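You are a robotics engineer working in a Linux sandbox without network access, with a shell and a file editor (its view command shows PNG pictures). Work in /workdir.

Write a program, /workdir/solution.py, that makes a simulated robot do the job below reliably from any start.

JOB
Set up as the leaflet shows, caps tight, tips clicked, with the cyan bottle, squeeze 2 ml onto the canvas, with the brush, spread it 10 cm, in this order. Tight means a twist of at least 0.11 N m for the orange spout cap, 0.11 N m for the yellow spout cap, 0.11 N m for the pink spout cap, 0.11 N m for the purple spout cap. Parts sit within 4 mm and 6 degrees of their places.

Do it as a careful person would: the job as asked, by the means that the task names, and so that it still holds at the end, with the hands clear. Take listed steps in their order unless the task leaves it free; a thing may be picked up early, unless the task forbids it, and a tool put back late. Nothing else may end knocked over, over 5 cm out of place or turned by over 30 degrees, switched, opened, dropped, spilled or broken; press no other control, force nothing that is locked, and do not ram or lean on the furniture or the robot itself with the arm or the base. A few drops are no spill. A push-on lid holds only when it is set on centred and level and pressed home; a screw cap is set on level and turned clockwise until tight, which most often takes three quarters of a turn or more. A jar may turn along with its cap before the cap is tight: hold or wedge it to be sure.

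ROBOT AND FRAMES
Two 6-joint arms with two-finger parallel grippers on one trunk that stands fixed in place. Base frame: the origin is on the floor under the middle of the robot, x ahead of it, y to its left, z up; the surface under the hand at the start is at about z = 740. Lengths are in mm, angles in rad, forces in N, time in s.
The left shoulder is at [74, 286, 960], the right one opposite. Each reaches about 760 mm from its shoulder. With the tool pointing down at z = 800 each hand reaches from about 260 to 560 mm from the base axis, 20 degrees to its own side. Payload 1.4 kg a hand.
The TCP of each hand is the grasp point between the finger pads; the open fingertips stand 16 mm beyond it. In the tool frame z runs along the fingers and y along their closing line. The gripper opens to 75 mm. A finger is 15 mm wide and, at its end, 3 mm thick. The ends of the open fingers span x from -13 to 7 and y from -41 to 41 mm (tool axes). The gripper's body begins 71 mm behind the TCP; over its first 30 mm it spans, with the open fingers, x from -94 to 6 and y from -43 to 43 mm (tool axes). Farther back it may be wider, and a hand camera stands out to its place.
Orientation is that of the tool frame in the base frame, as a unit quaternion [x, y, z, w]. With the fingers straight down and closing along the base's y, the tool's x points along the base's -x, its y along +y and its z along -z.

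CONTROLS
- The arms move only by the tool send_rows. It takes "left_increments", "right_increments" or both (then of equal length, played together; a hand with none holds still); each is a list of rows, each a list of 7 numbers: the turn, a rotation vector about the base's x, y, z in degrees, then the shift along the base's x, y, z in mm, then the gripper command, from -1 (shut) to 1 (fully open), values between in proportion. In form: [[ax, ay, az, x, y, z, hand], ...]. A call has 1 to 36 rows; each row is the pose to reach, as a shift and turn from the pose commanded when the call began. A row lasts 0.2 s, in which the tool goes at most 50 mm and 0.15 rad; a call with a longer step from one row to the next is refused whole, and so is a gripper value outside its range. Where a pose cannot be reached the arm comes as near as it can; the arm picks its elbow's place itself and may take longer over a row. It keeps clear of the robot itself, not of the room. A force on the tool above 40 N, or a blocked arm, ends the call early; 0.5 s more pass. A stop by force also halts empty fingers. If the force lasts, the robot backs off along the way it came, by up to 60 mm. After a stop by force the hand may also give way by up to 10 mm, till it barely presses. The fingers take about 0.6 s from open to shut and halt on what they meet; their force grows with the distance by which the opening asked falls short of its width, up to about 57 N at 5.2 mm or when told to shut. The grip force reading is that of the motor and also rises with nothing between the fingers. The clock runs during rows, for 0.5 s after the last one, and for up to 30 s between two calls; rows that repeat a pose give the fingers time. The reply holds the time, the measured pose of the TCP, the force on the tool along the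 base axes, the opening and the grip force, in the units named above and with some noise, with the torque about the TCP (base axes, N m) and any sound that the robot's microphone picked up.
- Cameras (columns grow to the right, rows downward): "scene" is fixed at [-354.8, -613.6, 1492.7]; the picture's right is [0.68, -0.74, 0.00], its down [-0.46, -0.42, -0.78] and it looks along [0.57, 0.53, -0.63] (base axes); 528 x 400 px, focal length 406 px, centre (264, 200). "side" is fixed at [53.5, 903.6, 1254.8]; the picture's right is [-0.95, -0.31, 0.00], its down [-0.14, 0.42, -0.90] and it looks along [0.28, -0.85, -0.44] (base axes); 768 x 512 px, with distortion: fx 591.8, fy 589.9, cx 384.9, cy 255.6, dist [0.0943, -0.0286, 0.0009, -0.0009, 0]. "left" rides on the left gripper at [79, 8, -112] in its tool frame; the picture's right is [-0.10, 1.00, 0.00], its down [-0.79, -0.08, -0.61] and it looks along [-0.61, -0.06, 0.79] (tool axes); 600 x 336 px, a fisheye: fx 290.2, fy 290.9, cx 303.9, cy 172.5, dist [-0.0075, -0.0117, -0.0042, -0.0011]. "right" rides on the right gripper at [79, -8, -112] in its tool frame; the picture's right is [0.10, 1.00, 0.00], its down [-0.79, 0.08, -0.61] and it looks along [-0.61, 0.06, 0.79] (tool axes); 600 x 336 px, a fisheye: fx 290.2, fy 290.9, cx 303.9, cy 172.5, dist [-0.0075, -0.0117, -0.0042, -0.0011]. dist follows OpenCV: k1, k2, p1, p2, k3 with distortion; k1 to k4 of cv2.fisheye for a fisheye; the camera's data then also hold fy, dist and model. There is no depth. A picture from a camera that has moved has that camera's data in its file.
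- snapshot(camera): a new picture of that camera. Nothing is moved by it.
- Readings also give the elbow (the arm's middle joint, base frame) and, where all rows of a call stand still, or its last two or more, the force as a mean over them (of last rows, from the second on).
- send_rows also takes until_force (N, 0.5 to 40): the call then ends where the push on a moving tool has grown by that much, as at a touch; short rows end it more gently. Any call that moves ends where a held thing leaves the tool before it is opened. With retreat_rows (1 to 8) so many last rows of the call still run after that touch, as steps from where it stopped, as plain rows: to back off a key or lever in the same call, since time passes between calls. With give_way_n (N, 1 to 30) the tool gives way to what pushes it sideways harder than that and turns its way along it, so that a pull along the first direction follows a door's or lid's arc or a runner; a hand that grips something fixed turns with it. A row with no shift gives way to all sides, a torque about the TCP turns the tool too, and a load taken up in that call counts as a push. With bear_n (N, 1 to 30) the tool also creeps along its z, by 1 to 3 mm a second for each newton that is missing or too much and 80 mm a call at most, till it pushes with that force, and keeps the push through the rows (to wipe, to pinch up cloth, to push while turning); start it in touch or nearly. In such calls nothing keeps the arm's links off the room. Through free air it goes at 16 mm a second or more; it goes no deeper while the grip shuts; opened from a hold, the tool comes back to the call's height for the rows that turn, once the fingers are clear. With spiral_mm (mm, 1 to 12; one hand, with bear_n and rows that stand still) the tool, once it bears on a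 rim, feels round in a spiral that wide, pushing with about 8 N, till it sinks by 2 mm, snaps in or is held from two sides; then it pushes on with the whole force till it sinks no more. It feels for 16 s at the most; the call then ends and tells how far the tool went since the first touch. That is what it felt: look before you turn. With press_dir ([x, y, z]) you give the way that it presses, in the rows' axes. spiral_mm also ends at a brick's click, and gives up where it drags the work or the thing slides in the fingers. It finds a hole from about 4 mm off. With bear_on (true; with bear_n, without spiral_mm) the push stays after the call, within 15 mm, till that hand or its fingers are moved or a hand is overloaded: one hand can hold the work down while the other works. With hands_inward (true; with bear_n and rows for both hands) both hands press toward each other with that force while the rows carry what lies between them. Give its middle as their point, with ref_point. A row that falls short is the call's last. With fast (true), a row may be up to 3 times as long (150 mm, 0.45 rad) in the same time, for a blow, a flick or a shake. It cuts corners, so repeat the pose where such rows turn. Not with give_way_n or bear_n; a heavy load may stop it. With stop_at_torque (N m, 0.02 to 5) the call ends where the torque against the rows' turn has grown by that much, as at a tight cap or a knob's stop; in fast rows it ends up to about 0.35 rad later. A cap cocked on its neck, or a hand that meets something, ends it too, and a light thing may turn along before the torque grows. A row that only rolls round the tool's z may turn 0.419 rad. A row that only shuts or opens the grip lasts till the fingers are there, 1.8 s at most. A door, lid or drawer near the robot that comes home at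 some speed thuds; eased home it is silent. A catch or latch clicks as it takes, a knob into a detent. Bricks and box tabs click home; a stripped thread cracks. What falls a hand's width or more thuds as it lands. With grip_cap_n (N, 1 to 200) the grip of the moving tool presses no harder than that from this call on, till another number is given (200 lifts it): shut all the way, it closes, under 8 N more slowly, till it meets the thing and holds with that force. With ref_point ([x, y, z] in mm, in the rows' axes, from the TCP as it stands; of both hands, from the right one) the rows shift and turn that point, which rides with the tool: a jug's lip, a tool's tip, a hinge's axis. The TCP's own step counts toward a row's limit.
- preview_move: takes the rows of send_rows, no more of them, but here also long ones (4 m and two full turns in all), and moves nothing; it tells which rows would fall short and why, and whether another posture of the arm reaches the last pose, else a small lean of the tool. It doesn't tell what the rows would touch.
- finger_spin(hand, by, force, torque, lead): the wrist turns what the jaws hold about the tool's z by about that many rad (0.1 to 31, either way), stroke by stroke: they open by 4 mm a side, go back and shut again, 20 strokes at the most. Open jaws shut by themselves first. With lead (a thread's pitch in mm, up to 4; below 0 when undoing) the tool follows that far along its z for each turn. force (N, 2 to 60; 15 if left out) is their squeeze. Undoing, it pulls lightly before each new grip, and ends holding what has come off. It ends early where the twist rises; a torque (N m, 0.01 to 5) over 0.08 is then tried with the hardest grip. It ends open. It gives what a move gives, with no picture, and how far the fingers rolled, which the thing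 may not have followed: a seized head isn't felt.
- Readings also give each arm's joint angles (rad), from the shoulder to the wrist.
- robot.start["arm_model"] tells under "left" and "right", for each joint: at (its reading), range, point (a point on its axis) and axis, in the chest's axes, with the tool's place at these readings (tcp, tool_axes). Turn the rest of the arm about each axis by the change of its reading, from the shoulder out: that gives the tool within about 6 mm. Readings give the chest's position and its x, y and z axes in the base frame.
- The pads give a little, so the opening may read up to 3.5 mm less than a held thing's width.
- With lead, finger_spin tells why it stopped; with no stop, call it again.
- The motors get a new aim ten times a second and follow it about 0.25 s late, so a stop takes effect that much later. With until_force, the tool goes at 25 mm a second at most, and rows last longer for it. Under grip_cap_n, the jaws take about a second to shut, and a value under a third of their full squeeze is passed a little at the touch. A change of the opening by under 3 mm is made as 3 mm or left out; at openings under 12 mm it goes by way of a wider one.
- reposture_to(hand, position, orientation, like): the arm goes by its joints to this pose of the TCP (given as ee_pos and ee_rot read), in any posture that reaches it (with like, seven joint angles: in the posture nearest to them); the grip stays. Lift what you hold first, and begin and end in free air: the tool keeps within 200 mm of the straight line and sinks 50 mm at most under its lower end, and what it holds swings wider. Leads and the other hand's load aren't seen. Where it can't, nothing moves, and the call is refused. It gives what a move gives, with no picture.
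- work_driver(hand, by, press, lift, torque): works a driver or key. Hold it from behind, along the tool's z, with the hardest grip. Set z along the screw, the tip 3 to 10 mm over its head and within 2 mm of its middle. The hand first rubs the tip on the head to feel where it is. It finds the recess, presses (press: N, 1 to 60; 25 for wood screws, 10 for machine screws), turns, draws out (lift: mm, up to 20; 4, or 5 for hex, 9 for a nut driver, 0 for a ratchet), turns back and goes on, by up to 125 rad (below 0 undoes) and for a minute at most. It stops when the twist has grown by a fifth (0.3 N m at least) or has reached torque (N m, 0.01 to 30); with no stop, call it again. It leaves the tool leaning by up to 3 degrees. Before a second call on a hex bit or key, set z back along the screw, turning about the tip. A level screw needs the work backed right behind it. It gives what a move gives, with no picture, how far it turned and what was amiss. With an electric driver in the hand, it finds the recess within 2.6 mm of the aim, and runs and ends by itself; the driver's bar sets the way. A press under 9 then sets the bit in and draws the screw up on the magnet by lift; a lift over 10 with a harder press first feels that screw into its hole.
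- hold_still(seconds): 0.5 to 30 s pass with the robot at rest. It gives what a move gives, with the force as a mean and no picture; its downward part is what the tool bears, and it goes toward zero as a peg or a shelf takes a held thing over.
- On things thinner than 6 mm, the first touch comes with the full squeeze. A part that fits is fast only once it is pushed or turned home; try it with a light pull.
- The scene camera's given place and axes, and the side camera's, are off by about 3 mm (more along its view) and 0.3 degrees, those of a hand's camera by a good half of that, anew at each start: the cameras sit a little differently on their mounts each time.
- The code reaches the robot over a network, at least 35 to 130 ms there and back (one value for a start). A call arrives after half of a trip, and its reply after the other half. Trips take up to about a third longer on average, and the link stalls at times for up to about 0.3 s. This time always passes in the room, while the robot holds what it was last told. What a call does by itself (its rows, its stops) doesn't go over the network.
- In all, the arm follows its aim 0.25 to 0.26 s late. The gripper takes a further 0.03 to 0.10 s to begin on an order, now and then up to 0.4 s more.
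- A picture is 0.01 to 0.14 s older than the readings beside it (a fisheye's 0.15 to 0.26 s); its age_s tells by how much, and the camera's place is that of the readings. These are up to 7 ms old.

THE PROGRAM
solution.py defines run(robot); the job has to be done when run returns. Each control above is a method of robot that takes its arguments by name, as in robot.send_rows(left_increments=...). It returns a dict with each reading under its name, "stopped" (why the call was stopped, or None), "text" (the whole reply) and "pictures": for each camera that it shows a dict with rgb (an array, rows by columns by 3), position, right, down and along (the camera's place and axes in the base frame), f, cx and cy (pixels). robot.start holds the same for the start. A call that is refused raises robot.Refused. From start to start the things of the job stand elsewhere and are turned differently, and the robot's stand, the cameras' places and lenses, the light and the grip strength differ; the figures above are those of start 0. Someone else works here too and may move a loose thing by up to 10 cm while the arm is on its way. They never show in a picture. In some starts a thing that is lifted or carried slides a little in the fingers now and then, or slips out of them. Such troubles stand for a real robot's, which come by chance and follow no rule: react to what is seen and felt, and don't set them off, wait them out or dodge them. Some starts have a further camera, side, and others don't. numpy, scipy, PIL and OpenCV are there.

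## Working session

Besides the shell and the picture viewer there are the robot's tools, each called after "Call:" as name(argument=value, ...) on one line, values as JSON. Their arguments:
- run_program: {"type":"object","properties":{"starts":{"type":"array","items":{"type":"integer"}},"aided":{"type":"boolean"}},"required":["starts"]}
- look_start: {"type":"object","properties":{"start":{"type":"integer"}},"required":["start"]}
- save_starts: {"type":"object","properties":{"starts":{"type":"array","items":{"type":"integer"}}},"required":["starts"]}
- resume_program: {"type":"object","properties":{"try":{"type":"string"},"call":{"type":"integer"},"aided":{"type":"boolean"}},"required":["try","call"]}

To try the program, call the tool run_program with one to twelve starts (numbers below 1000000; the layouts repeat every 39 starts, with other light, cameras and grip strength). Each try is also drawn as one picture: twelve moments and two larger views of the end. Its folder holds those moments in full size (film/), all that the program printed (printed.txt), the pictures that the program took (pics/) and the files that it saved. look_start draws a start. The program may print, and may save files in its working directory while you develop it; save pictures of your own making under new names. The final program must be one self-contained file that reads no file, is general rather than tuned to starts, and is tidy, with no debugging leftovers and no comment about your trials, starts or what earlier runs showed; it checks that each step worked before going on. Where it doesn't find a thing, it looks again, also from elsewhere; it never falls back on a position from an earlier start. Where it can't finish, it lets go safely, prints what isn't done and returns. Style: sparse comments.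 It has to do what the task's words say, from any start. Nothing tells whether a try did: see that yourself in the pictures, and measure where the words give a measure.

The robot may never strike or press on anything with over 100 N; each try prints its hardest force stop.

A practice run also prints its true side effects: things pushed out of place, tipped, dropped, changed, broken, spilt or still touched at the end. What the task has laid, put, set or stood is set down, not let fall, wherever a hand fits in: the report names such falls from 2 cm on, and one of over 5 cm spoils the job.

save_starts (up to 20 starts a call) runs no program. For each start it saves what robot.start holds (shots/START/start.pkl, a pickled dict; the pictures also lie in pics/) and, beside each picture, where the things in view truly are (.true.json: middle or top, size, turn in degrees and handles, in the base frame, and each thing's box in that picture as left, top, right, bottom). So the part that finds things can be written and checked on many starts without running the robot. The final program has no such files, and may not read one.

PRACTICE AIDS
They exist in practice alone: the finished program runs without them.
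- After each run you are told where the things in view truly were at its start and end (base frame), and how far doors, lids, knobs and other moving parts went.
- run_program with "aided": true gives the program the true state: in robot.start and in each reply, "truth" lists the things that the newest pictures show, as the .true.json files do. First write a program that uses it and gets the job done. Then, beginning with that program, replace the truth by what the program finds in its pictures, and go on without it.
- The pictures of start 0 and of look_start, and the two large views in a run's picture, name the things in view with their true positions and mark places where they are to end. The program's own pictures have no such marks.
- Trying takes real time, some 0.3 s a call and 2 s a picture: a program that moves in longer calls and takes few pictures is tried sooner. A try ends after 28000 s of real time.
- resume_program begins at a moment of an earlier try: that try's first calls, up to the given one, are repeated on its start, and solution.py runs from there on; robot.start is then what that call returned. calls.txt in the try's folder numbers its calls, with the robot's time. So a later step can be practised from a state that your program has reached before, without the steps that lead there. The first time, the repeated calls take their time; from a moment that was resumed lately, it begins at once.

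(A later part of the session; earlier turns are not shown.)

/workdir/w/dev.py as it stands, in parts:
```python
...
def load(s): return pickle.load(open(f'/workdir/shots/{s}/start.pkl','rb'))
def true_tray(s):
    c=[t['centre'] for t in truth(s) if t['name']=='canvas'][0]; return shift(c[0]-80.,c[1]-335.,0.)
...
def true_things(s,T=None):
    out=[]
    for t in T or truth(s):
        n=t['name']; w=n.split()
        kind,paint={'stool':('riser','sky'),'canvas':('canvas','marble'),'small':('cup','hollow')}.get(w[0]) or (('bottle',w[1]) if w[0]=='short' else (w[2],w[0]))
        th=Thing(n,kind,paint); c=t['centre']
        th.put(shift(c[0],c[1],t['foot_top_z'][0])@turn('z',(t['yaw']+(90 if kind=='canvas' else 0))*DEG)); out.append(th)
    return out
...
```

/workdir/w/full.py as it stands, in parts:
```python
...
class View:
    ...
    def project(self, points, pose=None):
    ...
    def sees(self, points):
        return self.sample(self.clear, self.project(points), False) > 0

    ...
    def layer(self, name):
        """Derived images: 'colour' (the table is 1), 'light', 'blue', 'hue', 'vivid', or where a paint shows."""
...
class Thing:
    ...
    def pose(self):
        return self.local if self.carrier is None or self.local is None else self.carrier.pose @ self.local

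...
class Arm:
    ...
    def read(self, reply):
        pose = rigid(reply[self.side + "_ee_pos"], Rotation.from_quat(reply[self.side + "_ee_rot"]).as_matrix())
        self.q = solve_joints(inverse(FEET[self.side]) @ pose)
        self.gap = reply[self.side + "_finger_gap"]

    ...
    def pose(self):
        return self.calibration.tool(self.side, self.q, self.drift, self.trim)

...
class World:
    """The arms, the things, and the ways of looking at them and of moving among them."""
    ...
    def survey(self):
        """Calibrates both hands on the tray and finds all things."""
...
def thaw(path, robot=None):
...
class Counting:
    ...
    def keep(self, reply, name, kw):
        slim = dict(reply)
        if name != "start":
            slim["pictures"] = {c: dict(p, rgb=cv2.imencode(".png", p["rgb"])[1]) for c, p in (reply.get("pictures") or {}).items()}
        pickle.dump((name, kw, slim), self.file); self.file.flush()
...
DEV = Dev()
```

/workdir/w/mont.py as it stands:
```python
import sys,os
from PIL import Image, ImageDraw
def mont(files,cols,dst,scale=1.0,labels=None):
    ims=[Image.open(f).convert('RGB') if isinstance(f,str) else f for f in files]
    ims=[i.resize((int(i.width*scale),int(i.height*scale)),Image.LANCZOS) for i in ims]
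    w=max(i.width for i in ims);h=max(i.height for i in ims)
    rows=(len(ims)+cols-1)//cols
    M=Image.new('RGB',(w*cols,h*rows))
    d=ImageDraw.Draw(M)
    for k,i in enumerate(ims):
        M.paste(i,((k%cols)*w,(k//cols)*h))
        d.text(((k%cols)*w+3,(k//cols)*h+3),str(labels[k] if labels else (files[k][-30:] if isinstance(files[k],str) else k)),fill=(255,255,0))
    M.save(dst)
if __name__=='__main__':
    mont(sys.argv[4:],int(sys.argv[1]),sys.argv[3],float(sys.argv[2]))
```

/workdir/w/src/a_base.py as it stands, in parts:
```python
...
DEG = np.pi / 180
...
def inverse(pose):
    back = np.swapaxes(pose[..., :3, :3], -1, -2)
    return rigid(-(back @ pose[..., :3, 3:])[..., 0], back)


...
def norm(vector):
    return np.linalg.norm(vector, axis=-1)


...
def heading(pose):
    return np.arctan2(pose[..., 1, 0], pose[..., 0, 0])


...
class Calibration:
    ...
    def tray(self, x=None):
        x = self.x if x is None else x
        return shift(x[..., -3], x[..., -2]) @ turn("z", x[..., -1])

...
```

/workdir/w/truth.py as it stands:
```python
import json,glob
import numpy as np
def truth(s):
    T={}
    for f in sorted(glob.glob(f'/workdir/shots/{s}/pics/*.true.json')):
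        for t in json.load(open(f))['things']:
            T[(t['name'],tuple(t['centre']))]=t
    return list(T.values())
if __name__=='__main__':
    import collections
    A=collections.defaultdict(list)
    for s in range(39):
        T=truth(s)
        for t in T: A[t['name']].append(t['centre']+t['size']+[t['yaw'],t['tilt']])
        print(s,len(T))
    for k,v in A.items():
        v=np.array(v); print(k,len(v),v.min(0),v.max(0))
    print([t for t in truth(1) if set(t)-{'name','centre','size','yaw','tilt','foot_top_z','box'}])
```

Call:
run_program(starts=[1,2,3,4,5,6,7,8,9,10,11,12])

```text
start 1: the program ran to its end; ended at 50 s after 26 calls; force stops 0; side effects: none; picture: runs/008_start1/film.png
truly, at the start (base frame, mm): stool riser middle [427.0, 491.0, 770.0], turned -129.0 degrees; stool riser middle [424.0, 570.0, 770.0], turned 57.0 degrees; stool riser middle [367.0, 272.0, 770.0], turned 168.0 degrees; stool riser middle [440.0, 320.0, 770.0], turned 60.0 degrees; canvas middle [560.0, 385.0, 799.0], turned -90.0 degrees; short orange bottle middle [548.0, -437.0, 795.0], turned -68.0 degrees; short yellow bottle middle [400.0, -487.0, 795.0], turned -136.0 degrees; short pink bottle middle [364.0, -237.0, 795.0], turned -160.0 degrees; short purple bottle middle [344.0, -370.0, 795.0], turned -87.0 degrees; small drip cup middle [323.0, -457.0, 770.0], turned 76.0 degrees; orange spout cap middle [346.0, -111.0, 760.0], turned -173.0 degrees; orange spout tip middle [419.0, -281.0, 749.0], turned 124.0 degrees; yellow spout cap middle [399.0, -161.0, 760.0], turned 172.0 degrees; yellow spout tip middle [659.0, -169.0, 749.0], turned 133.0 degrees; pink spout cap middle [503.0, -207.0, 760.0], turned 29.0 degrees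; pink spout tip middle [625.0, -245.0, 749.0], turned -27.0 degrees
truly, at the end (base frame, mm): stool riser middle [427.0, 491.0, 770.0], turned -129.0 degrees; stool riser middle [424.0, 570.0, 770.0], turned 57.0 degrees; stool riser middle [367.0, 272.0, 770.0], turned 168.0 degrees; stool riser middle [440.0, 320.0, 770.0], turned 60.0 degrees; canvas middle [560.0, 385.0, 799.0], turned -90.0 degrees; short orange bottle middle [548.0, -437.0, 795.0], turned -68.0 degrees; short yellow bottle middle [400.0, -487.0, 795.0], turned -136.0 degrees; short pink bottle middle [364.0, -237.0, 795.0], turned -160.0 degrees; short purple bottle middle [344.0, -370.0, 795.0], turned -87.0 degrees; small drip cup middle [323.0, -457.0, 770.0], turned 76.0 degrees; orange spout cap middle [346.0, -111.0, 760.0], turned -173.0 degrees; orange spout tip middle [419.0, -281.0, 749.0], turned 124.0 degrees; yellow spout cap middle [399.0, -161.0, 760.0], turned 172.0 degrees; yellow spout tip middle [659.0, -169.0, 749.0], turned 133.0 degrees; pink spout cap middle [503.0, -207.0, 760.0], turned 29.0 degrees; pink spout tip middle [625.0, -245.0, 749.0], turned -27.0 degrees
lost: []

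start 2: the program ran to its end; ended at 48 s after 26 calls; force stops 0; side effects: none; picture: runs/008_start2/film.png
truly, at the start (base frame, mm): stool riser middle [383.0, 445.0, 770.0], turned 1.0 degrees; stool riser middle [398.0, 336.0, 770.0], turned 157.0 degrees; stool riser middle [374.0, 550.0, 770.0], turned 41.0 degrees; stool riser middle [491.0, 447.0, 770.0], turned 158.0 degrees; canvas middle [610.0, 435.0, 799.0], turned -90.0 degrees; short orange bottle middle [589.0, -232.0, 795.0], turned -17.0 degrees; short yellow bottle middle [686.0, -338.0, 795.0], turned 10.0 degrees; short pink bottle middle [392.0, -367.0, 795.0], turned 79.0 degrees; short purple bottle middle [343.0, -288.0, 795.0], turned 52.0 degrees; small drip cup middle [756.0, -166.0, 770.0], turned -3.0 degrees; orange spout cap middle [558.0, -390.0, 760.0], turned -116.0 degrees; orange spout tip middle [417.0, -88.0, 749.0], turned -79.0 degrees; yellow spout cap middle [479.0, -453.0, 760.0], turned 70.0 degrees; yellow spout tip middle [498.0, -272.0, 749.0], turned 165.0 degrees; pink spout cap middle [609.0, -152.0, 760.0], turned 121.0 degrees; pink spout tip middle [358.0, -103.0, 749.0], turned 170.0 degrees
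truly, at the end (base frame, mm): stool riser middle [383.0, 445.0, 770.0], turned 1.0 degrees; stool riser middle [398.0, 336.0, 770.0], turned 157.0 degrees; stool riser middle [374.0, 550.0, 770.0], turned 41.0 degrees; stool riser middle [491.0, 447.0, 770.0], turned 158.0 degrees; canvas middle [610.0, 435.0, 799.0], turned -90.0 degrees; short orange bottle middle [589.0, -232.0, 795.0], turned -17.0 degrees; short yellow bottle middle [686.0, -338.0, 795.0], turned 10.0 degrees; short pink bottle middle [392.0, -367.0, 795.0], turned 79.0 degrees; short purple bottle middle [343.0, -288.0, 795.0], turned 52.0 degrees; small drip cup middle [756.0, -166.0, 770.0], turned -3.0 degrees; orange spout cap middle [558.0, -390.0, 760.0], turned -116.0 degrees; orange spout tip middle [417.0, -88.0, 749.0], turned -79.0 degrees; yellow spout cap middle [479.0, -453.0, 760.0], turned 70.0 degrees; yellow spout tip middle [498.0, -272.0, 749.0], turned 165.0 degrees; pink spout cap middle [609.0, -152.0, 760.0], turned 121.0 degrees; pink spout tip middle [358.0, -103.0, 749.0], turned 170.0 degrees
lost: []

start 3: the program ran to its end; ended at 49 s after 26 calls; force stops 0; side effects: none; picture: runs/008_start3/film.png
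truly, at the start (base frame, mm): stool riser middle [510.0, 563.0, 770.0], turned -86.0 degrees; stool riser middle [425.0, 348.0, 770.0], turned -174.0 degrees; stool riser middle [340.0, 416.0, 770.0], turned 134.0 degrees; stool riser middle [341.0, 239.0, 770.0], turned 38.0 degrees; canvas middle [560.0, 385.0, 799.0], turned -90.0 degrees; short orange bottle middle [382.0, -184.0, 795.0], turned 40.0 degrees; short yellow bottle middle [442.0, -255.0, 795.0], turned -96.0 degrees; short pink bottle middle [442.0, -469.0, 795.0], turned -1.0 degrees; short purple bottle middle [368.0, -313.0, 795.0], turned 124.0 degrees; small drip cup middle [520.0, -390.0, 770.0], turned 28.0 degrees; orange spout cap middle [656.0, -289.0, 760.0], turned 148.0 degrees; orange spout tip middle [534.0, -226.0, 749.0], turned -61.0 degrees; yellow spout cap middle [369.0, -474.0, 760.0], turned 24.0 degrees; yellow spout tip middle [584.0, -339.0, 749.0], turned -135.0 degrees; pink spout cap middle [740.0, -107.0, 760.0], turned -134.0 degrees; pink spout tip middle [546.0, -193.0, 749.0], turned -105.0 degrees
truly, at the end (base frame, mm): stool riser middle [510.0, 563.0, 770.0], turned -86.0 degrees; stool riser middle [425.0, 348.0, 770.0], turned -174.0 degrees; stool riser middle [340.0, 416.0, 770.0], turned 134.0 degrees; stool riser middle [341.0, 239.0, 770.0], turned 38.0 degrees; canvas middle [560.0, 385.0, 799.0], turned -90.0 degrees; short orange bottle middle [382.0, -184.0, 795.0], turned 40.0 degrees; short yellow bottle middle [442.0, -255.0, 795.0], turned -96.0 degrees; short pink bottle middle [442.0, -469.0, 795.0], turned -1.0 degrees; short purple bottle middle [368.0, -313.0, 795.0], turned 124.0 degrees; small drip cup middle [520.0, -390.0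, 770.0], turned 28.0 degrees; orange spout cap middle [656.0, -289.0, 760.0], turned 148.0 degrees; orange spout tip middle [534.0, -226.0, 749.0], turned -61.0 degrees; yellow spout cap middle [369.0, -474.0, 760.0], turned 24.0 degrees; yellow spout tip middle [584.0, -339.0, 749.0], turned -135.0 degrees; pink spout cap middle [740.0, -107.0, 760.0], turned -134.0 degrees; pink spout tip middle [546.0, -193.0, 749.0], turned -105.0 degrees
lost: ['pink cap']

start 4: the program ran to its end; ended at 50 s after 26 calls; force stops 0; side effects: none; picture: runs/008_start4/film.png
truly, at the start (base frame, mm): stool riser middle [436.0, 575.0, 770.0], turned 90.0 degrees; stool riser middle [340.0, 249.0, 770.0], turned 114.0 degrees; stool riser middle [409.0, 419.0, 770.0], turned -146.0 degrees; stool riser middle [425.0, 291.0, 770.0], turned -73.0 degrees; canvas middle [560.0, 385.0, 799.0], turned -90.0 degrees; short orange bottle middle [333.0, -166.0, 795.0], turned -136.0 degrees; short yellow bottle middle [721.0, -260.0, 795.0], turned 40.0 degrees; short pink bottle middle [443.0, -165.0, 795.0], turned -175.0 degrees; short purple bottle middle [373.0, -395.0, 795.0], turned 8.0 degrees; small drip cup middle [472.0, -475.0, 770.0], turned 168.0 degrees; orange spout cap middle [639.0, -440.0, 760.0], turned 39.0 degrees; orange spout tip middle [572.0, -233.0, 749.0], turned 68.0 degrees; yellow spout cap middle [485.0, -241.0, 760.0], turned 104.0 degrees; yellow spout tip middle [305.0, -74.0, 749.0], turned 90.0 degrees; pink spout cap middle [538.0, -177.0, 760.0], turned -108.0 degrees; pink spout tip middle [379.0, -319.0, 749.0], turned 125.0 degrees
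truly, at the end (base frame, mm): stool riser middle [436.0, 575.0, 770.0], turned 90.0 degrees; stool riser middle [340.0, 249.0, 770.0], turned 114.0 degrees; stool riser middle [409.0, 419.0, 770.0], turned -146.0 degrees; stool riser middle [425.0, 291.0, 770.0], turned -73.0 degrees; canvas middle [560.0, 385.0, 799.0], turned -90.0 degrees; short orange bottle middle [333.0, -166.0, 795.0], turned -136.0 degrees; short yellow bottle middle [721.0, -260.0, 795.0], turned 40.0 degrees; short pink bottle middle [443.0, -165.0, 795.0], turned -175.0 degrees; short purple bottle middle [373.0, -395.0, 795.0], turned 8.0 degrees; small drip cup middle [472.0, -475.0, 770.0], turned 168.0 degrees; orange spout cap middle [639.0, -440.0, 760.0], turned 39.0 degrees; orange spout tip middle [572.0, -233.0, 749.0], turned 68.0 degrees; yellow spout cap middle [485.0, -241.0, 760.0], turned 104.0 degrees; yellow spout tip middle [305.0, -74.0, 749.0], turned 90.0 degrees; pink spout cap middle [538.0, -177.0, 760.0], turned -108.0 degrees; pink spout tip middle [379.0, -319.0, 749.0], turned 125.0 degrees
lost: []

start 5: the program ran to its end; ended at 50 s after 26 calls; force stops 0; side effects: none; picture: runs/008_start5/film.png
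truly, at the start (base frame, mm): stool riser middle [476.0, 309.0, 770.0], turned 33.0 degrees; stool riser middle [392.0, 319.0, 770.0], turned -122.0 degrees; stool riser middle [454.0, 513.0, 770.0], turned 76.0 degrees; stool riser middle [380.0, 208.0, 770.0], turned 132.0 degrees; canvas middle [610.0, 385.0, 799.0], turned -90.0 degrees; short orange bottle middle [481.0, -351.0, 795.0], turned -93.0 degrees; short yellow bottle middle [570.0, -443.0, 795.0], turned -49.0 degrees; short pink bottle middle [424.0, -277.0, 795.0], turned -119.0 degrees; short purple bottle middle [440.0, -451.0, 795.0], turned 4.0 degrees; small drip cup middle [677.0, -185.0, 770.0], turned 124.0 degrees; orange spout cap middle [436.0, -164.0, 760.0], turned 10.0 degrees; orange spout tip middle [655.0, -391.0, 749.0], turned -26.0 degrees; yellow spout cap middle [354.0, -252.0, 760.0], turned -28.0 degrees; yellow spout tip middle [575.0, -155.0, 749.0], turned 88.0 degrees; pink spout cap middle [622.0, -260.0, 760.0], turned -40.0 degrees; pink spout tip middle [357.0, -160.0, 749.0], turned -14.0 degrees
truly, at the end (base frame, mm): stool riser middle [476.0, 309.0, 770.0], turned 33.0 degrees; stool riser middle [392.0, 319.0, 770.0], turned -122.0 degrees; stool riser middle [454.0, 513.0, 770.0], turned 76.0 degrees; stool riser middle [380.0, 208.0, 770.0], turned 132.0 degrees; canvas middle [610.0, 385.0, 799.0], turned -90.0 degrees; short orange bottle middle [481.0, -351.0, 795.0], turned -93.0 degrees; short yellow bottle middle [570.0, -443.0, 795.0], turned -49.0 degrees; short pink bottle middle [424.0, -277.0, 795.0], turned -119.0 degrees; short purple bottle middle [440.0, -451.0, 795.0], turned 4.0 degrees; small drip cup middle [677.0, -185.0, 770.0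], turned 124.0 degrees; orange spout cap middle [436.0, -164.0, 760.0], turned 10.0 degrees; orange spout tip middle [655.0, -391.0, 749.0], turned -26.0 degrees; yellow spout cap middle [354.0, -252.0, 760.0], turned -28.0 degrees; yellow spout tip middle [575.0, -155.0, 749.0], turned 88.0 degrees; pink spout cap middle [622.0, -260.0, 760.0], turned -40.0 degrees; pink spout tip middle [357.0, -160.0, 749.0], turned -14.0 degrees
lost: []

start 6: the program ran to its end; ended at 48 s after 26 calls; force stops 0; side effects: none; picture: runs/008_start6/film.png
truly, at the start (base frame, mm): stool riser middle [383.0, 389.0, 770.0], turned 70.0 degrees; stool riser middle [359.0, 271.0, 770.0], turned -171.0 degrees; stool riser middle [308.0, 363.0, 770.0], turned -88.0 degrees; stool riser middle [276.0, 242.0, 770.0], turned 153.0 degrees; canvas middle [510.0, 335.0, 799.0], turned -90.0 degrees; short orange bottle middle [383.0, -299.0, 795.0], turned -6.0 degrees; short yellow bottle middle [454.0, -339.0, 795.0], turned 79.0 degrees; short pink bottle middle [448.0, -467.0, 795.0], turned 32.0 degrees; short purple bottle middle [632.0, -247.0, 795.0], turned -133.0 degrees; small drip cup middle [530.0, -308.0, 770.0], turned -3.0 degrees; orange spout cap middle [398.0, -238.0, 760.0], turned 104.0 degrees; orange spout tip middle [258.0, -476.0, 749.0], turned 10.0 degrees; yellow spout cap middle [638.0, -393.0, 760.0], turned -91.0 degrees; yellow spout tip middle [303.0, -479.0, 749.0], turned 98.0 degrees; pink spout cap middle [227.0, -349.0, 760.0], turned -116.0 degrees; pink spout tip middle [478.0, -235.0, 749.0], turned 96.0 degrees
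truly, at the end (base frame, mm): stool riser middle [383.0, 389.0, 770.0], turned 70.0 degrees; stool riser middle [359.0, 271.0, 770.0], turned -171.0 degrees; stool riser middle [308.0, 363.0, 770.0], turned -88.0 degrees; stool riser middle [276.0, 242.0, 770.0], turned 153.0 degrees; canvas middle [510.0, 335.0, 799.0], turned -90.0 degrees; short orange bottle middle [383.0, -299.0, 795.0], turned -6.0 degrees; short yellow bottle middle [454.0, -339.0, 795.0], turned 79.0 degrees; short pink bottle middle [448.0, -467.0, 795.0], turned 32.0 degrees; short purple bottle middle [632.0, -247.0, 795.0], turned -133.0 degrees; small drip cup middle [530.0, -308.0, 770.0], turned -3.0 degrees; orange spout cap middle [398.0, -238.0, 760.0], turned 104.0 degrees; orange spout tip middle [258.0, -476.0, 749.0], turned 10.0 degrees; yellow spout cap middle [638.0, -393.0, 760.0], turned -91.0 degrees; yellow spout tip middle [303.0, -479.0, 749.0], turned 98.0 degrees; pink spout cap middle [227.0, -349.0, 760.0], turned -116.0 degrees; pink spout tip middle [478.0, -235.0, 749.0], turned 96.0 degrees
lost: []

start 7: the program ran to its end; ended at 50 s after 26 calls; force stops 0; side effects: none; picture: runs/008_start7/film.png
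truly, at the start (base frame, mm): stool riser middle [409.0, 340.0, 770.0], turned 84.0 degrees; stool riser middle [432.0, 484.0, 770.0], turned 64.0 degrees; stool riser middle [346.0, 443.0, 770.0], turned 74.0 degrees; stool riser middle [447.0, 248.0, 770.0], turned 112.0 degrees; canvas middle [560.0, 335.0, 799.0], turned -90.0 degrees; short orange bottle middle [524.0, -233.0, 795.0], turned 111.0 degrees; short yellow bottle middle [414.0, -224.0, 795.0], turned -78.0 degrees; short pink bottle middle [346.0, -299.0, 795.0], turned -59.0 degrees; short purple bottle middle [325.0, -218.0, 795.0], turned -67.0 degrees; small drip cup middle [382.0, -529.0, 770.0], turned 74.0 degrees; orange spout cap middle [621.0, -463.0, 760.0], turned 12.0 degrees; orange spout tip middle [405.0, -428.0, 749.0], turned -105.0 degrees; yellow spout cap middle [535.0, -422.0, 760.0], turned -76.0 degrees; yellow spout tip middle [615.0, -364.0, 749.0], turned 39.0 degrees; pink spout cap middle [331.0, -126.0, 760.0], turned 115.0 degrees; pink spout tip middle [367.0, -465.0, 749.0], turned 103.0 degrees
truly, at the end (base frame, mm): stool riser middle [409.0, 340.0, 770.0], turned 84.0 degrees; stool riser middle [432.0, 484.0, 770.0], turned 64.0 degrees; stool riser middle [346.0, 443.0, 770.0], turned 74.0 degrees; stool riser middle [447.0, 248.0, 770.0], turned 112.0 degrees; canvas middle [560.0, 335.0, 799.0], turned -90.0 degrees; short orange bottle middle [524.0, -233.0, 795.0], turned 111.0 degrees; short yellow bottle middle [414.0, -224.0, 795.0], turned -78.0 degrees; short pink bottle middle [346.0, -299.0, 795.0], turned -59.0 degrees; short purple bottle middle [325.0, -218.0, 795.0], turned -67.0 degrees; small drip cup middle [382.0, -529.0, 770.0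], turned 74.0 degrees; orange spout cap middle [621.0, -463.0, 760.0], turned 12.0 degrees; orange spout tip middle [405.0, -428.0, 749.0], turned -105.0 degrees; yellow spout cap middle [535.0, -422.0, 760.0], turned -76.0 degrees; yellow spout tip middle [615.0, -364.0, 749.0], turned 39.0 degrees; pink spout cap middle [331.0, -126.0, 760.0], turned 115.0 degrees; pink spout tip middle [367.0, -465.0, 749.0], turned 103.0 degrees
lost: []

start 8: the program ran to its end; ended at 50 s after 26 calls; force stops 0; side effects: none; picture: runs/008_start8/film.png
truly, at the start (base frame, mm): stool riser middle [406.0, 334.0, 770.0], turned -21.0 degrees; stool riser middle [377.0, 244.0, 770.0], turned 171.0 degrees; stool riser middle [474.0, 588.0, 770.0], turned 97.0 degrees; stool riser middle [441.0, 434.0, 770.0], turned -141.0 degrees; canvas middle [610.0, 435.0, 799.0], turned -90.0 degrees; short orange bottle middle [367.0, -331.0, 795.0], turned 34.0 degrees; short yellow bottle middle [534.0, -145.0, 795.0], turned -86.0 degrees; short pink bottle middle [562.0, -291.0, 795.0], turned -119.0 degrees; short purple bottle middle [412.0, -464.0, 795.0], turned -130.0 degrees; small drip cup middle [541.0, -410.0, 770.0], turned -152.0 degrees; orange spout cap middle [715.0, -158.0, 760.0], turned 98.0 degrees; orange spout tip middle [343.0, 152.0, 749.0], turned -109.0 degrees; yellow spout cap middle [421.0, -245.0, 760.0], turned 113.0 degrees; yellow spout tip middle [459.0, -358.0, 749.0], turned 143.0 degrees; pink spout cap middle [638.0, -320.0, 760.0], turned -159.0 degrees; pink spout tip middle [491.0, -275.0, 749.0], turned 82.0 degrees
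truly, at the end (base frame, mm): stool riser middle [406.0, 334.0, 770.0], turned -21.0 degrees; stool riser middle [377.0, 244.0, 770.0], turned 171.0 degrees; stool riser middle [474.0, 588.0, 770.0], turned 97.0 degrees; stool riser middle [441.0, 434.0, 770.0], turned -141.0 degrees; canvas middle [610.0, 435.0, 799.0], turned -90.0 degrees; short orange bottle middle [367.0, -331.0, 795.0], turned 34.0 degrees; short yellow bottle middle [534.0, -145.0, 795.0], turned -86.0 degrees; short pink bottle middle [562.0, -291.0, 795.0], turned -119.0 degrees; short purple bottle middle [412.0, -464.0, 795.0], turned -130.0 degrees; small drip cup middle [541.0, -410.0, 770.0], turned -152.0 degrees; orange spout cap middle [715.0, -158.0, 760.0], turned 98.0 degrees; orange spout tip middle [343.0, 152.0, 749.0], turned -109.0 degrees; yellow spout cap middle [421.0, -245.0, 760.0], turned 113.0 degrees; yellow spout tip middle [459.0, -358.0, 749.0], turned 143.0 degrees; pink spout cap middle [638.0, -320.0, 760.0], turned -159.0 degrees; pink spout tip middle [491.0, -275.0, 749.0], turned 82.0 degrees
lost: []

start 9: the program ran to its end; ended at 50 s after 26 calls; force stops 0; side effects: none; picture: runs/008_start9/film.png
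truly, at the start (base frame, mm): stool riser middle [348.0, 472.0, 770.0], turned -111.0 degrees; stool riser middle [424.0, 330.0, 770.0], turned 83.0 degrees; stool riser middle [438.0, 235.0, 770.0], turned 38.0 degrees; stool riser middle [336.0, 328.0, 770.0], turned 10.0 degrees; canvas middle [560.0, 335.0, 799.0], turned -90.0 degrees; short orange bottle middle [532.0, -226.0, 795.0], turned 21.0 degrees; short yellow bottle middle [401.0, -308.0, 795.0], turned -90.0 degrees; short pink bottle middle [419.0, -502.0, 795.0], turned 1.0 degrees; short purple bottle middle [364.0, -409.0, 795.0], turned -120.0 degrees; small drip cup middle [493.0, -428.0, 770.0], turned -23.0 degrees; orange spout cap middle [668.0, -477.0, 760.0], turned -3.0 degrees; orange spout tip middle [512.0, -307.0, 749.0], turned -64.0 degrees; yellow spout cap middle [326.0, -275.0, 760.0], turned 81.0 degrees; yellow spout tip middle [646.0, -256.0, 749.0], turned -164.0 degrees; pink spout cap middle [303.0, -165.0, 760.0], turned -64.0 degrees; purple spout cap middle [338.0, -533.0, 760.0], turned -41.0 degrees
truly, at the end (base frame, mm): stool riser middle [348.0, 472.0, 770.0], turned -111.0 degrees; stool riser middle [424.0, 330.0, 770.0], turned 83.0 degrees; stool riser middle [438.0, 235.0, 770.0], turned 38.0 degrees; stool riser middle [336.0, 328.0, 770.0], turned 10.0 degrees; canvas middle [560.0, 335.0, 799.0], turned -90.0 degrees; short orange bottle middle [532.0, -226.0, 795.0], turned 21.0 degrees; short yellow bottle middle [401.0, -308.0, 795.0], turned -90.0 degrees; short pink bottle middle [419.0, -502.0, 795.0], turned 1.0 degrees; short purple bottle middle [364.0, -409.0, 795.0], turned -120.0 degrees; small drip cup middle [493.0, -428.0, 770.0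], turned -23.0 degrees; orange spout cap middle [668.0, -477.0, 760.0], turned -3.0 degrees; orange spout tip middle [512.0, -307.0, 749.0], turned -64.0 degrees; yellow spout cap middle [326.0, -275.0, 760.0], turned 81.0 degrees; yellow spout tip middle [646.0, -256.0, 749.0], turned -164.0 degrees; pink spout cap middle [303.0, -165.0, 760.0], turned -64.0 degrees; pink spout tip middle [566.0, -291.0, 749.0], turned -25.0 degrees
lost: []

start 10: the program ran to its end; ended at 50 s after 26 calls; force stops 0; side effects: none; picture: runs/008_start10/film.png
truly, at the start (base frame, mm): stool riser middle [384.0, 458.0, 770.0], turned 80.0 degrees; stool riser middle [475.0, 287.0, 770.0], turned 104.0 degrees; stool riser middle [462.0, 372.0, 770.0], turned 98.0 degrees; stool riser middle [383.0, 251.0, 770.0], turned 22.0 degrees; canvas middle [610.0, 335.0, 799.0], turned -90.0 degrees; short orange bottle middle [456.0, -276.0, 795.0], turned 3.0 degrees; short yellow bottle middle [454.0, -355.0, 795.0], turned 172.0 degrees; short pink bottle middle [606.0, -238.0, 795.0], turned 167.0 degrees; short purple bottle middle [465.0, -480.0, 795.0], turned -63.0 degrees; small drip cup middle [643.0, -458.0, 770.0], turned 90.0 degrees; orange spout cap middle [543.0, -232.0, 760.0], turned 95.0 degrees; orange spout tip middle [512.0, -335.0, 749.0], turned 22.0 degrees; yellow spout cap middle [362.0, -233.0, 760.0], turned -55.0 degrees; pink spout cap middle [404.0, -144.0, 760.0], turned -169.0 degrees; pink spout tip middle [406.0, -64.0, 749.0], turned 149.0 degrees; purple spout cap middle [542.0, -523.0, 760.0], turned 127.0 degrees
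truly, at the end (base frame, mm): stool riser middle [384.0, 458.0, 770.0], turned 80.0 degrees; stool riser middle [475.0, 287.0, 770.0], turned 104.0 degrees; stool riser middle [462.0, 372.0, 770.0], turned 98.0 degrees; stool riser middle [383.0, 251.0, 770.0], turned 22.0 degrees; canvas middle [610.0, 335.0, 799.0], turned -90.0 degrees; short orange bottle middle [456.0, -276.0, 795.0], turned 3.0 degrees; short yellow bottle middle [454.0, -355.0, 795.0], turned 172.0 degrees; short pink bottle middle [606.0, -238.0, 795.0], turned 167.0 degrees; short purple bottle middle [465.0, -480.0, 795.0], turned -63.0 degrees; small drip cup middle [643.0, -458.0, 770.0], turned 90.0 degrees; orange spout cap middle [543.0, -232.0, 760.0], turned 95.0 degrees; orange spout tip middle [512.0, -335.0, 749.0], turned 22.0 degrees; yellow spout cap middle [362.0, -233.0, 760.0], turned -55.0 degrees; yellow spout tip middle [710.0, -260.0, 749.0], turned 79.0 degrees; pink spout cap middle [404.0, -144.0, 760.0], turned -169.0 degrees; pink spout tip middle [406.0, -64.0, 749.0], turned 149.0 degrees
lost: []

start 11: the program ran to its end; ended at 51 s after 26 calls; force stops 0; side effects: none; picture: runs/008_start11/film.png
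truly, at the start (base frame, mm): stool riser middle [337.0, 549.0, 770.0], turned 134.0 degrees; stool riser middle [384.0, 443.0, 770.0], turned 138.0 degrees; stool riser middle [273.0, 440.0, 770.0], turned -74.0 degrees; stool riser middle [383.0, 324.0, 770.0], turned 86.0 degrees; canvas middle [510.0, 385.0, 799.0], turned -90.0 degrees; short orange bottle middle [265.0, -364.0, 795.0], turned 161.0 degrees; short yellow bottle middle [434.0, -235.0, 795.0], turned 21.0 degrees; short pink bottle middle [314.0, -255.0, 795.0], turned 125.0 degrees; short purple bottle middle [633.0, -291.0, 795.0], turned -129.0 degrees; small drip cup middle [465.0, -375.0, 770.0], turned -90.0 degrees; orange spout cap middle [590.0, -396.0, 760.0], turned 169.0 degrees; orange spout tip middle [397.0, -437.0, 749.0], turned 97.0 degrees; yellow spout cap middle [403.0, -311.0, 760.0], turned 34.0 degrees; yellow spout tip middle [404.0, -174.0, 749.0], turned -111.0 degrees; pink spout cap middle [482.0, -506.0, 760.0], turned -42.0 degrees; pink spout tip middle [601.0, -171.0, 749.0], turned -20.0 degrees
truly, at the end (base frame, mm): stool riser middle [337.0, 549.0, 770.0], turned 134.0 degrees; stool riser middle [384.0, 443.0, 770.0], turned 138.0 degrees; stool riser middle [273.0, 440.0, 770.0], turned -74.0 degrees; stool riser middle [383.0, 324.0, 770.0], turned 86.0 degrees; canvas middle [510.0, 385.0, 799.0], turned -90.0 degrees; short orange bottle middle [265.0, -364.0, 795.0], turned 161.0 degrees; short yellow bottle middle [434.0, -235.0, 795.0], turned 21.0 degrees; short pink bottle middle [314.0, -255.0, 795.0], turned 125.0 degrees; short purple bottle middle [633.0, -291.0, 795.0], turned -129.0 degrees; small drip cup middle [465.0, -375.0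, 770.0], turned -90.0 degrees; orange spout cap middle [590.0, -396.0, 760.0], turned 169.0 degrees; orange spout tip middle [397.0, -437.0, 749.0], turned 97.0 degrees; yellow spout cap middle [403.0, -311.0, 760.0], turned 34.0 degrees; yellow spout tip middle [404.0, -174.0, 749.0], turned -111.0 degrees; pink spout cap middle [482.0, -506.0, 760.0], turned -42.0 degrees; pink spout tip middle [601.0, -171.0, 749.0], turned -20.0 degrees
lost: []

start 12: the program ran to its end; ended at 50 s after 26 calls; force stops 0; side effects: none; picture: runs/008_start12/film.png
truly, at the start (base frame, mm): stool riser middle [508.0, 576.0, 770.0], turned 81.0 degrees; stool riser middle [423.0, 316.0, 770.0], turned -101.0 degrees; stool riser middle [354.0, 406.0, 770.0], turned -152.0 degrees; stool riser middle [331.0, 327.0, 770.0], turned -45.0 degrees; canvas middle [560.0, 385.0, 799.0], turned -90.0 degrees; short orange bottle middle [328.0, -452.0, 795.0], turned -174.0 degrees; short yellow bottle middle [635.0, -348.0, 795.0], turned 130.0 degrees; short pink bottle middle [322.0, -294.0, 795.0], turned -99.0 degrees; short purple bottle middle [470.0, -408.0, 795.0], turned 163.0 degrees; small drip cup middle [665.0, -489.0, 770.0], turned -66.0 degrees; orange spout cap middle [407.0, -440.0, 760.0], turned -8.0 degrees; orange spout tip middle [513.0, -160.0, 749.0], turned 52.0 degrees; yellow spout cap middle [332.0, -165.0, 760.0], turned -45.0 degrees; yellow spout tip middle [370.0, 43.0, 749.0], turned 56.0 degrees; pink spout cap middle [318.0, -98.0, 760.0], turned -67.0 degrees; pink spout tip middle [664.0, -254.0, 749.0], turned 1.0 degrees
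truly, at the end (base frame, mm): stool riser middle [508.0, 576.0, 770.0], turned 81.0 degrees; stool riser middle [423.0, 316.0, 770.0], turned -101.0 degrees; stool riser middle [354.0, 406.0, 770.0], turned -152.0 degrees; stool riser middle [331.0, 327.0, 770.0], turned -45.0 degrees; canvas middle [560.0, 385.0, 799.0], turned -90.0 degrees; short orange bottle middle [328.0, -452.0, 795.0], turned -174.0 degrees; short yellow bottle middle [635.0, -348.0, 795.0], turned 130.0 degrees; short pink bottle middle [322.0, -294.0, 795.0], turned -99.0 degrees; short purple bottle middle [470.0, -408.0, 795.0], turned 163.0 degrees; small drip cup middle [665.0, -489.0, 770.0], turned -66.0 degrees; orange spout cap middle [407.0, -440.0, 760.0], turned -8.0 degrees; orange spout tip middle [513.0, -160.0, 749.0], turned 52.0 degrees; yellow spout cap middle [332.0, -165.0, 760.0], turned -45.0 degrees; yellow spout tip middle [370.0, 43.0, 749.0], turned 56.0 degrees; pink spout cap middle [318.0, -98.0, 760.0], turned -67.0 degrees; pink spout tip middle [664.0, -254.0, 749.0], turned 1.0 degrees
lost: []
```

```bash
cd /workdir/runs; grep sent 008_start3/log.txt | cut -c1-200; cat > /workdir/w/t14.py <<'E'
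from dev import *
import re
for run in sorted(glob.glob('/workdir/runs/00[78]_start*')):
    s=int(run.split('start')[1]); w=thaw(run+'/state_survey.pkl'); T=w.tray.pose; TT=true_things(s); errs=[]
    for t in w.things:
        c=[u for u in TT if u.kind==t.kind and u.paint==t.paint]
        if c and not t.lost:
            P=true_tray(s)@inverse(T)@t.pose; errs.append((min(norm(u.pose[:2,3]-P[:2,3]) for u in c),t.name))
    errs.sort(reverse=True)
    sc=[(float(m[1]),m[0]) for m in re.findall(r'seek ([a-z ]+) \(np.float64\(([\d.]+)',open(run+'/log.txt').read())]; sc.sort()
    print(s,(T[:2,3]-true_tray(s)[:2,3]).round(),[(round(float(e),1),n) for e,n in errs[:2]],[(round(a,2),n) for a,n in sc[:3]], 'brush',(inverse(T)@w.brush.pose)[:2,3].round(),round(heading(w.brush.pose)/DEG),'cyan',w.cyan.pose[:2,3].round())
E
cd /workdir/w; python t14.py
```

```text
[1 t4 c1]   sent l lag [ 6. -6.  0. -2. -1. 10.] miss [0.1 1.5 1.3] gap 10.10 gf 0.00 F [1.6, -0.5, 0.3] T [-0.01, 0.04, 0.01]  
[2 t6 c1]   sent r lag [ -5. -13.   6.  -6.   3.  -6.] miss [-3.5  1.4 -3.6] gap 9.80 gf 0.00 F [0.0, -0.8, -2.7] T [0.0, -0.05, 0.07]  
[3 t10 c1]   sent l lag [-1.  9. -4.  5. -1. -1.] miss [ 0.7  1.6 -1. ] gap 10.10 gf 0.00 F [-0.5, 0.0, -0.2] T [-0.05, 0.02, -0.01]  
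[5 t13 c1]   sent l lag [ 5. -2.  1. -7.  3.  4.] miss [ 1.8 -0.7 -0.2] gap 10.10 gf 0.00 F [1.3, -1.8, -1.4] T [0.08, -0.05, 0.04]  
[7 t16 c1]   sent l lag [ 1.  2. -3. -0. -2.  5.] miss [ 2.  -1.3  0.3] gap 10.10 gf 0.20 F [-0.4, -0.2, -0.1] T [0.0, -0.01, 0.01]  
[9 t20 c1]   sent l lag [-5.  6. -7. -1. -1.  8.] miss [-2.3  0.3  0.1] gap 10.10 gf 0.20 F [-1.3, 0.9, -1.5] T [0.04, 0.0, 0.03]  
[11 t24 c1]   sent l lag [-1.  5.  1. -1.  3.  0.] miss [1.1 0.3 4.1] gap 10.10 gf 0.00 F [-0.2, 0.0, 1.1] T [-0.02, -0.01, -0.06]  
[13 t27 c1]   sent l lag [-0. -5. -3.  4. -2.  2.] miss [ 0.3 -0.8 -3.2] gap 10.10 gf 0.10 F [5.0, 0.3, 2.5] T [-0.01, 0.08, 0.02]  
[14 t31 c1]   sent r lag [ 3.  1.  1.  1. -0.  5.] miss [-0.2 -1.5  0. ] gap 9.80 gf 0.20 F [-0.1, -0.4, 1.0] T [0.02, -0.04, 0.03]  
[16 t34 c2]   sent r lag [-2. -3.  3. -7.  2. -5.] miss [1.8 0.2 0.1] gap 9.80 gf 0.00 F [0.9, 1.0, 1.2] T [0.01, 0.01, -0.06]  
[18 t36 c2]   sent r lag [-3.  4. -5.  0.  0. -3.] miss [-2.5  2.3  0.8] gap 9.80 gf 0.10 F [-0.8, 0.9, -0.2] T [0.0, -0.01, -0.01]  
[20 t39 c2]   sent r lag [ 2.  7. -7. -1.  0.  5.] miss [-2.7 -1.3  0.2] gap 9.80 gf 0.00 F [-2.3, -0.5, -1.1] T [-0.03, 0.02, 0.06]  
[22 t42 c2]   sent r lag [ 1. -4. -2.  4.  7. -9.] miss [ 0.3 -0.7  1. ] gap 9.80 gf 0.10 F [0.6, 0.1, 0.0] T [-0.03, 0.0, -0.02]  
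[24 t46 c2]   sent r lag [ 2.  2.  1. -2. -5.  7.] miss [ 0.1 -0.6 -0. ] gap 9.80 gf 0.20 F [-0.1, 0.0, 1.0] T [0.02, -0.02, 0.04]  
[26 t49 c2]   sent r lag [-5. -8.  6.  1. 10. -6.] miss [2.8 0.2 0.8] gap 9.80 gf 0.10 F [1.6, 1.0, -0.2] T [-0.02, -0.02, -0.03]  
0 [-8. -1.] [(2.4, 'orange bottle'), (2.2, 'riser')] [(0.56, 'drip cup'), (0.67, 'cyan bottle'), (0.68, 'purple tip')] brush [-135.   89.] 85 cyan [ 332. -288.]
1 [ 5. -3.] [(3.5, 'riser'), (3.4, 'riser')] [(0.47, 'drip cup'), (0.75, 'riser'), (0.77, 'yellow bottle')] brush [-158.  -14.] 87 cyan [ 516. -320.]
10 [-10.   5.] [(3.8, 'yellow bottle'), (3.2, 'pink bottle')] [(0.54, 'drip cup'), (0.62, 'yellow tip'), (0.67, 'purple tip')] brush [-145.   66.] 80 cyan [ 681. -368.]
11 [ 6. -3.] [(3.2, 'purple bottle'), (3.0, 'riser')] [(0.45, 'cyan bottle'), (0.63, 'purple tip'), (0.64, 'drip cup')] brush [-124.  -54.] 90 cyan [341. 544.]
12 [-4.  4.] [(8.7, 'pink bottle'), (2.8, 'orange cap')] [(0.52, 'drip cup'), (0.66, 'riser'), (0.67, 'orange bottle')] brush [-185.   -3.] 76 cyan [ 531. -250.]
2 [-2. -5.] [(2.6, 'riser'), (2.4, 'orange bottle')] [(0.46, 'drip cup'), (0.64, 'yellow tip'), (0.69, 'purple tip')] brush [-134.  -29.] 89 cyan [ 534. -137.]
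3 [ 2. -8.] [(3.3, 'riser'), (2.7, 'pink bottle')] [(0.57, 'drip cup'), (0.65, 'purple cap'), (0.72, 'riser')] brush [-155.  -56.] 88 cyan [ 514. -311.]
4 [-0. -9.] [(3.0, 'yellow bottle'), (2.3, 'riser')] [(0.46, 'drip cup'), (0.74, 'riser'), (0.75, 'riser')] brush [-124.  -47.] 87 cyan [ 627. -218.]
5 [-1.  1.] [(3.3, 'yellow bottle'), (2.5, 'riser')] [(0.54, 'cyan bottle'), (0.55, 'drip cup'), (0.66, 'orange tip')] brush [-162.  -36.] 86 cyan [ 552. -358.]
6 [-4.  1.] [(3.4, 'purple bottle'), (2.4, 'pink bottle')] [(0.57, 'cyan bottle'), (0.58, 'drip cup'), (0.68, 'orange tip')] brush [-165.  -45.] 89 cyan [ 303. -308.]
7 [-9.  9.] [(3.5, 'riser'), (2.4, 'purple bottle')] [(0.54, 'drip cup'), (0.68, 'pink bottle'), (0.76, 'orange tip')] brush [-158.    9.] 91 cyan [ 719. -259.]
8 [-10.  -3.] [(3.3, 'riser'), (2.7, 'yellow bottle')] [(0.58, 'drip cup'), (0.77, 'pink cap'), (0.77, 'purple tip')] brush [-139.  -21.] 90 cyan [ 418. -135.]
9 [ 1. -2.] [(2.5, 'orange bottle'), (2.1, 'purple bottle')] [(0.58, 'drip cup'), (0.66, 'cyan bottle'), (0.78, 'riser')] brush [-140.  -29.] 98 cyan [ 584. -364.]
```

```bash
cd /workdir/runs/008_start11; python /workdir/w/mont.py 2 0.8 /workdir/w/a.png v/006.jpg v/007.jpg v/008.jpg v/009.jpg v/010.jpg v/011.jpg; grep "seek" log.txt | cut -c1-150
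```

```text
[26 t51 c3] seek canvas (np.float64(0.757902302154123), array([517.76, 381.22, 789.69]))
[26 t51 c6] seek brush (np.float64(0.8704143180403598), array([311.23,  -6.02, 740.08]))
[26 t51 c7] seek riser (np.float64(0.840970335679017), array([391.63, 321.8 , 739.85]))
[26 t51 c8] seek riser (np.float64(0.8109237446504481), array([392.59, 441.14, 739.88]))
[26 t51 c8] seek riser (np.float64(0.8045646946604659), array([281.46, 439.94, 739.92]))
[26 t51 c8] seek riser (np.float64(0.751088230786801), array([347.21, 549.37, 739.92]))
[26 t51 c10] seek cyan bottle (np.float64(0.45227513313293455), array([340.84, 543.98, 740.03]))
[26 t51 c10] seek orange bottle (np.float64(0.8196021097554069), array([ 269.32, -366.29,  740.  ]))
[26 t51 c11] seek yellow bottle (np.float64(0.7511570872456739), array([ 439.77, -238.32,  739.68]))
[26 t51 c12] seek pink bottle (np.float64(0.7319057893197415), array([ 320.02, -257.71,  739.94]))
[26 t51 c12] seek purple bottle (np.float64(0.840250828336267), array([ 639.83, -294.64,  739.78]))
[26 t51 c15] seek drip cup (np.float64(0.6365303920610302), array([ 469.84, -377.64,  739.93]))
[26 t51 c16] seek orange cap (np.float64(0.8299754819562358), array([ 594.95, -399.77,  739.97]))
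[26 t51 c17] seek yellow cap (np.float64(0.8354633547938787), array([ 407.67, -314.24,  739.98]))
[26 t51 c18] seek pink cap (np.float64(0.7924791598973209), array([ 486.1 , -509.56,  739.98]))
[26 t51 c19] seek purple cap (np.float64(0.8181721662806574), array([ 541.9 , -254.48,  740.  ]))
[26 t51 c20] seek orange tip (np.float64(0.6561943850618728), array([ 400.43, -439.82,  740.  ]))
[26 t51 c21] seek yellow tip (np.float64(0.7256458277230734), array([ 410.08, -176.81,  739.93]))
[26 t51 c22] seek pink tip (np.float64(0.8557378353963372), array([ 605.69, -174.51,  739.94]))
[26 t51 c23] seek purple tip (np.float64(0.6258134999494442), array([258.99,  30.41, 739.96]))
```

View /workdir/w/a.png

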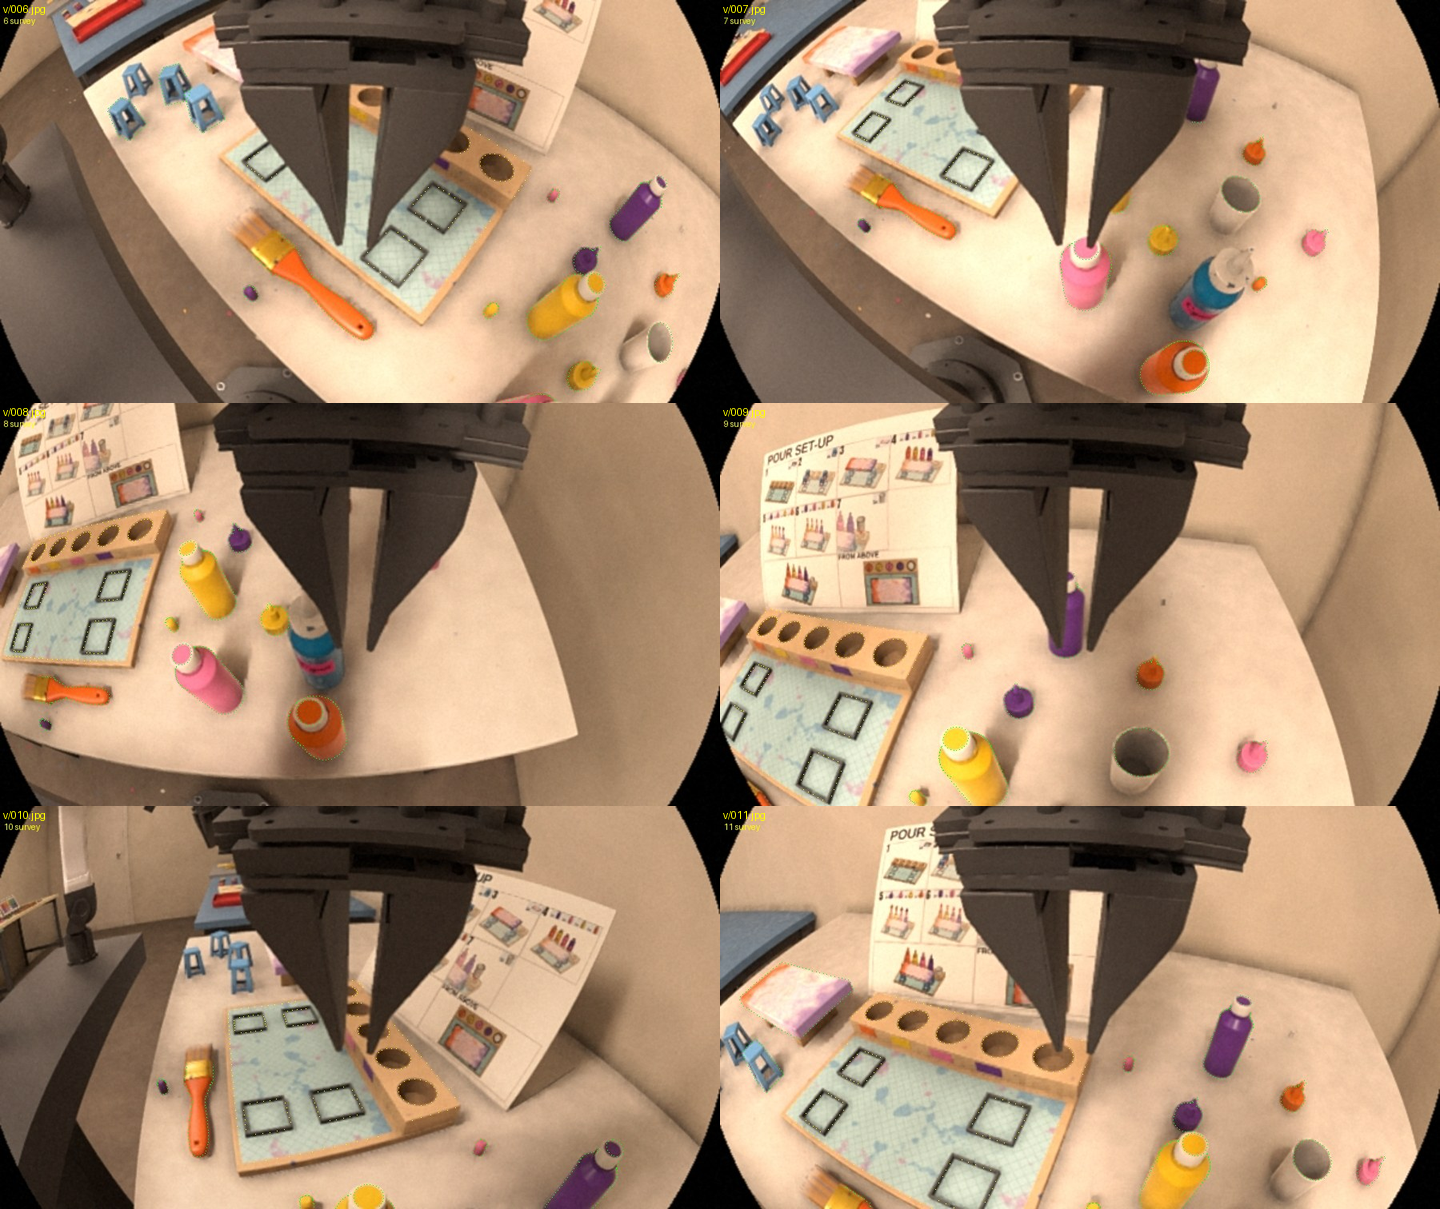

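```bash
cd /workdir/w; cat >> dev.py <<'E'

def replies(run):
    out=[]
    with open(f'/workdir/runs/{run}/replies.pkl','rb') as f:
        while True:
            try: out.append(pickle.load(f))
            except EOFError: break
    return out
class Replay:
    class Refused(Exception): pass
    def __init__(self,run,skip=0):
        self.R=replies(run); self.start=self.R[0][2]; self.i=1+skip
    def __getattr__(self,name):
        if name.startswith('__'): raise AttributeError(name)
        def call(**kw):
            n,k,r=self.R[self.i]; self.i+=1; assert n==name,(n,name,self.i)
            r=dict(r); r['pictures']={c:dict(p,rgb=cv2.imdecode(p['rgb'],1)) for c,p in r['pictures'].items()}
            return r
        return call
import full, os
def replay_survey(run):
    os.makedirs('/tmp/rp',exist_ok=True); os.chdir('/tmp/rp'); keep=[]
    w=World(Replay(run)); DEV.surveyed=lambda w,v: keep.extend(v); w.survey(); os.chdir('/workdir/w'); return w,keep
E
cat > t15.py <<'E'
from dev import *
ims=[]
seek=World.seek; World.seek=lambda *a: False
for s in (11,5,6,9,2,10):
    w,V=replay_survey(f'008_start{s}'); w0=thaw(f'/workdir/runs/008_start{s}/state_survey.pkl'); P=w0.cyan.pose[:3,3] if s!=11 else np.array([345,-380,740.])
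    best=sorted([v for v in V if v.sees(P+np.array([[0,0,10],[0,0,60],[0,0,120]])).all()],key=lambda v:norm(v.eye-P))[:2]
    for v in best:
        c=v.project(P+np.array([[0,0,70.]]))[0].astype(int); 
        def crop(a): return cv2.resize(cv2.getRectSubPix(a,(90,120),(float(c[0]),float(c[1]))),None,fx=2.5,fy=2.5,interpolation=cv2.INTER_CUBIC)[::-1,::-1]
        ims.append(Image.fromarray(np.hstack([crop(v.rgb.copy()),crop((np.dstack([v.layer('pink'),v.layer('teal'),v.layer('sky')])*255).astype(np.uint8))])))
mont(ims,3,'a.png')
E
python t15.py
```

```text
(no output)
```

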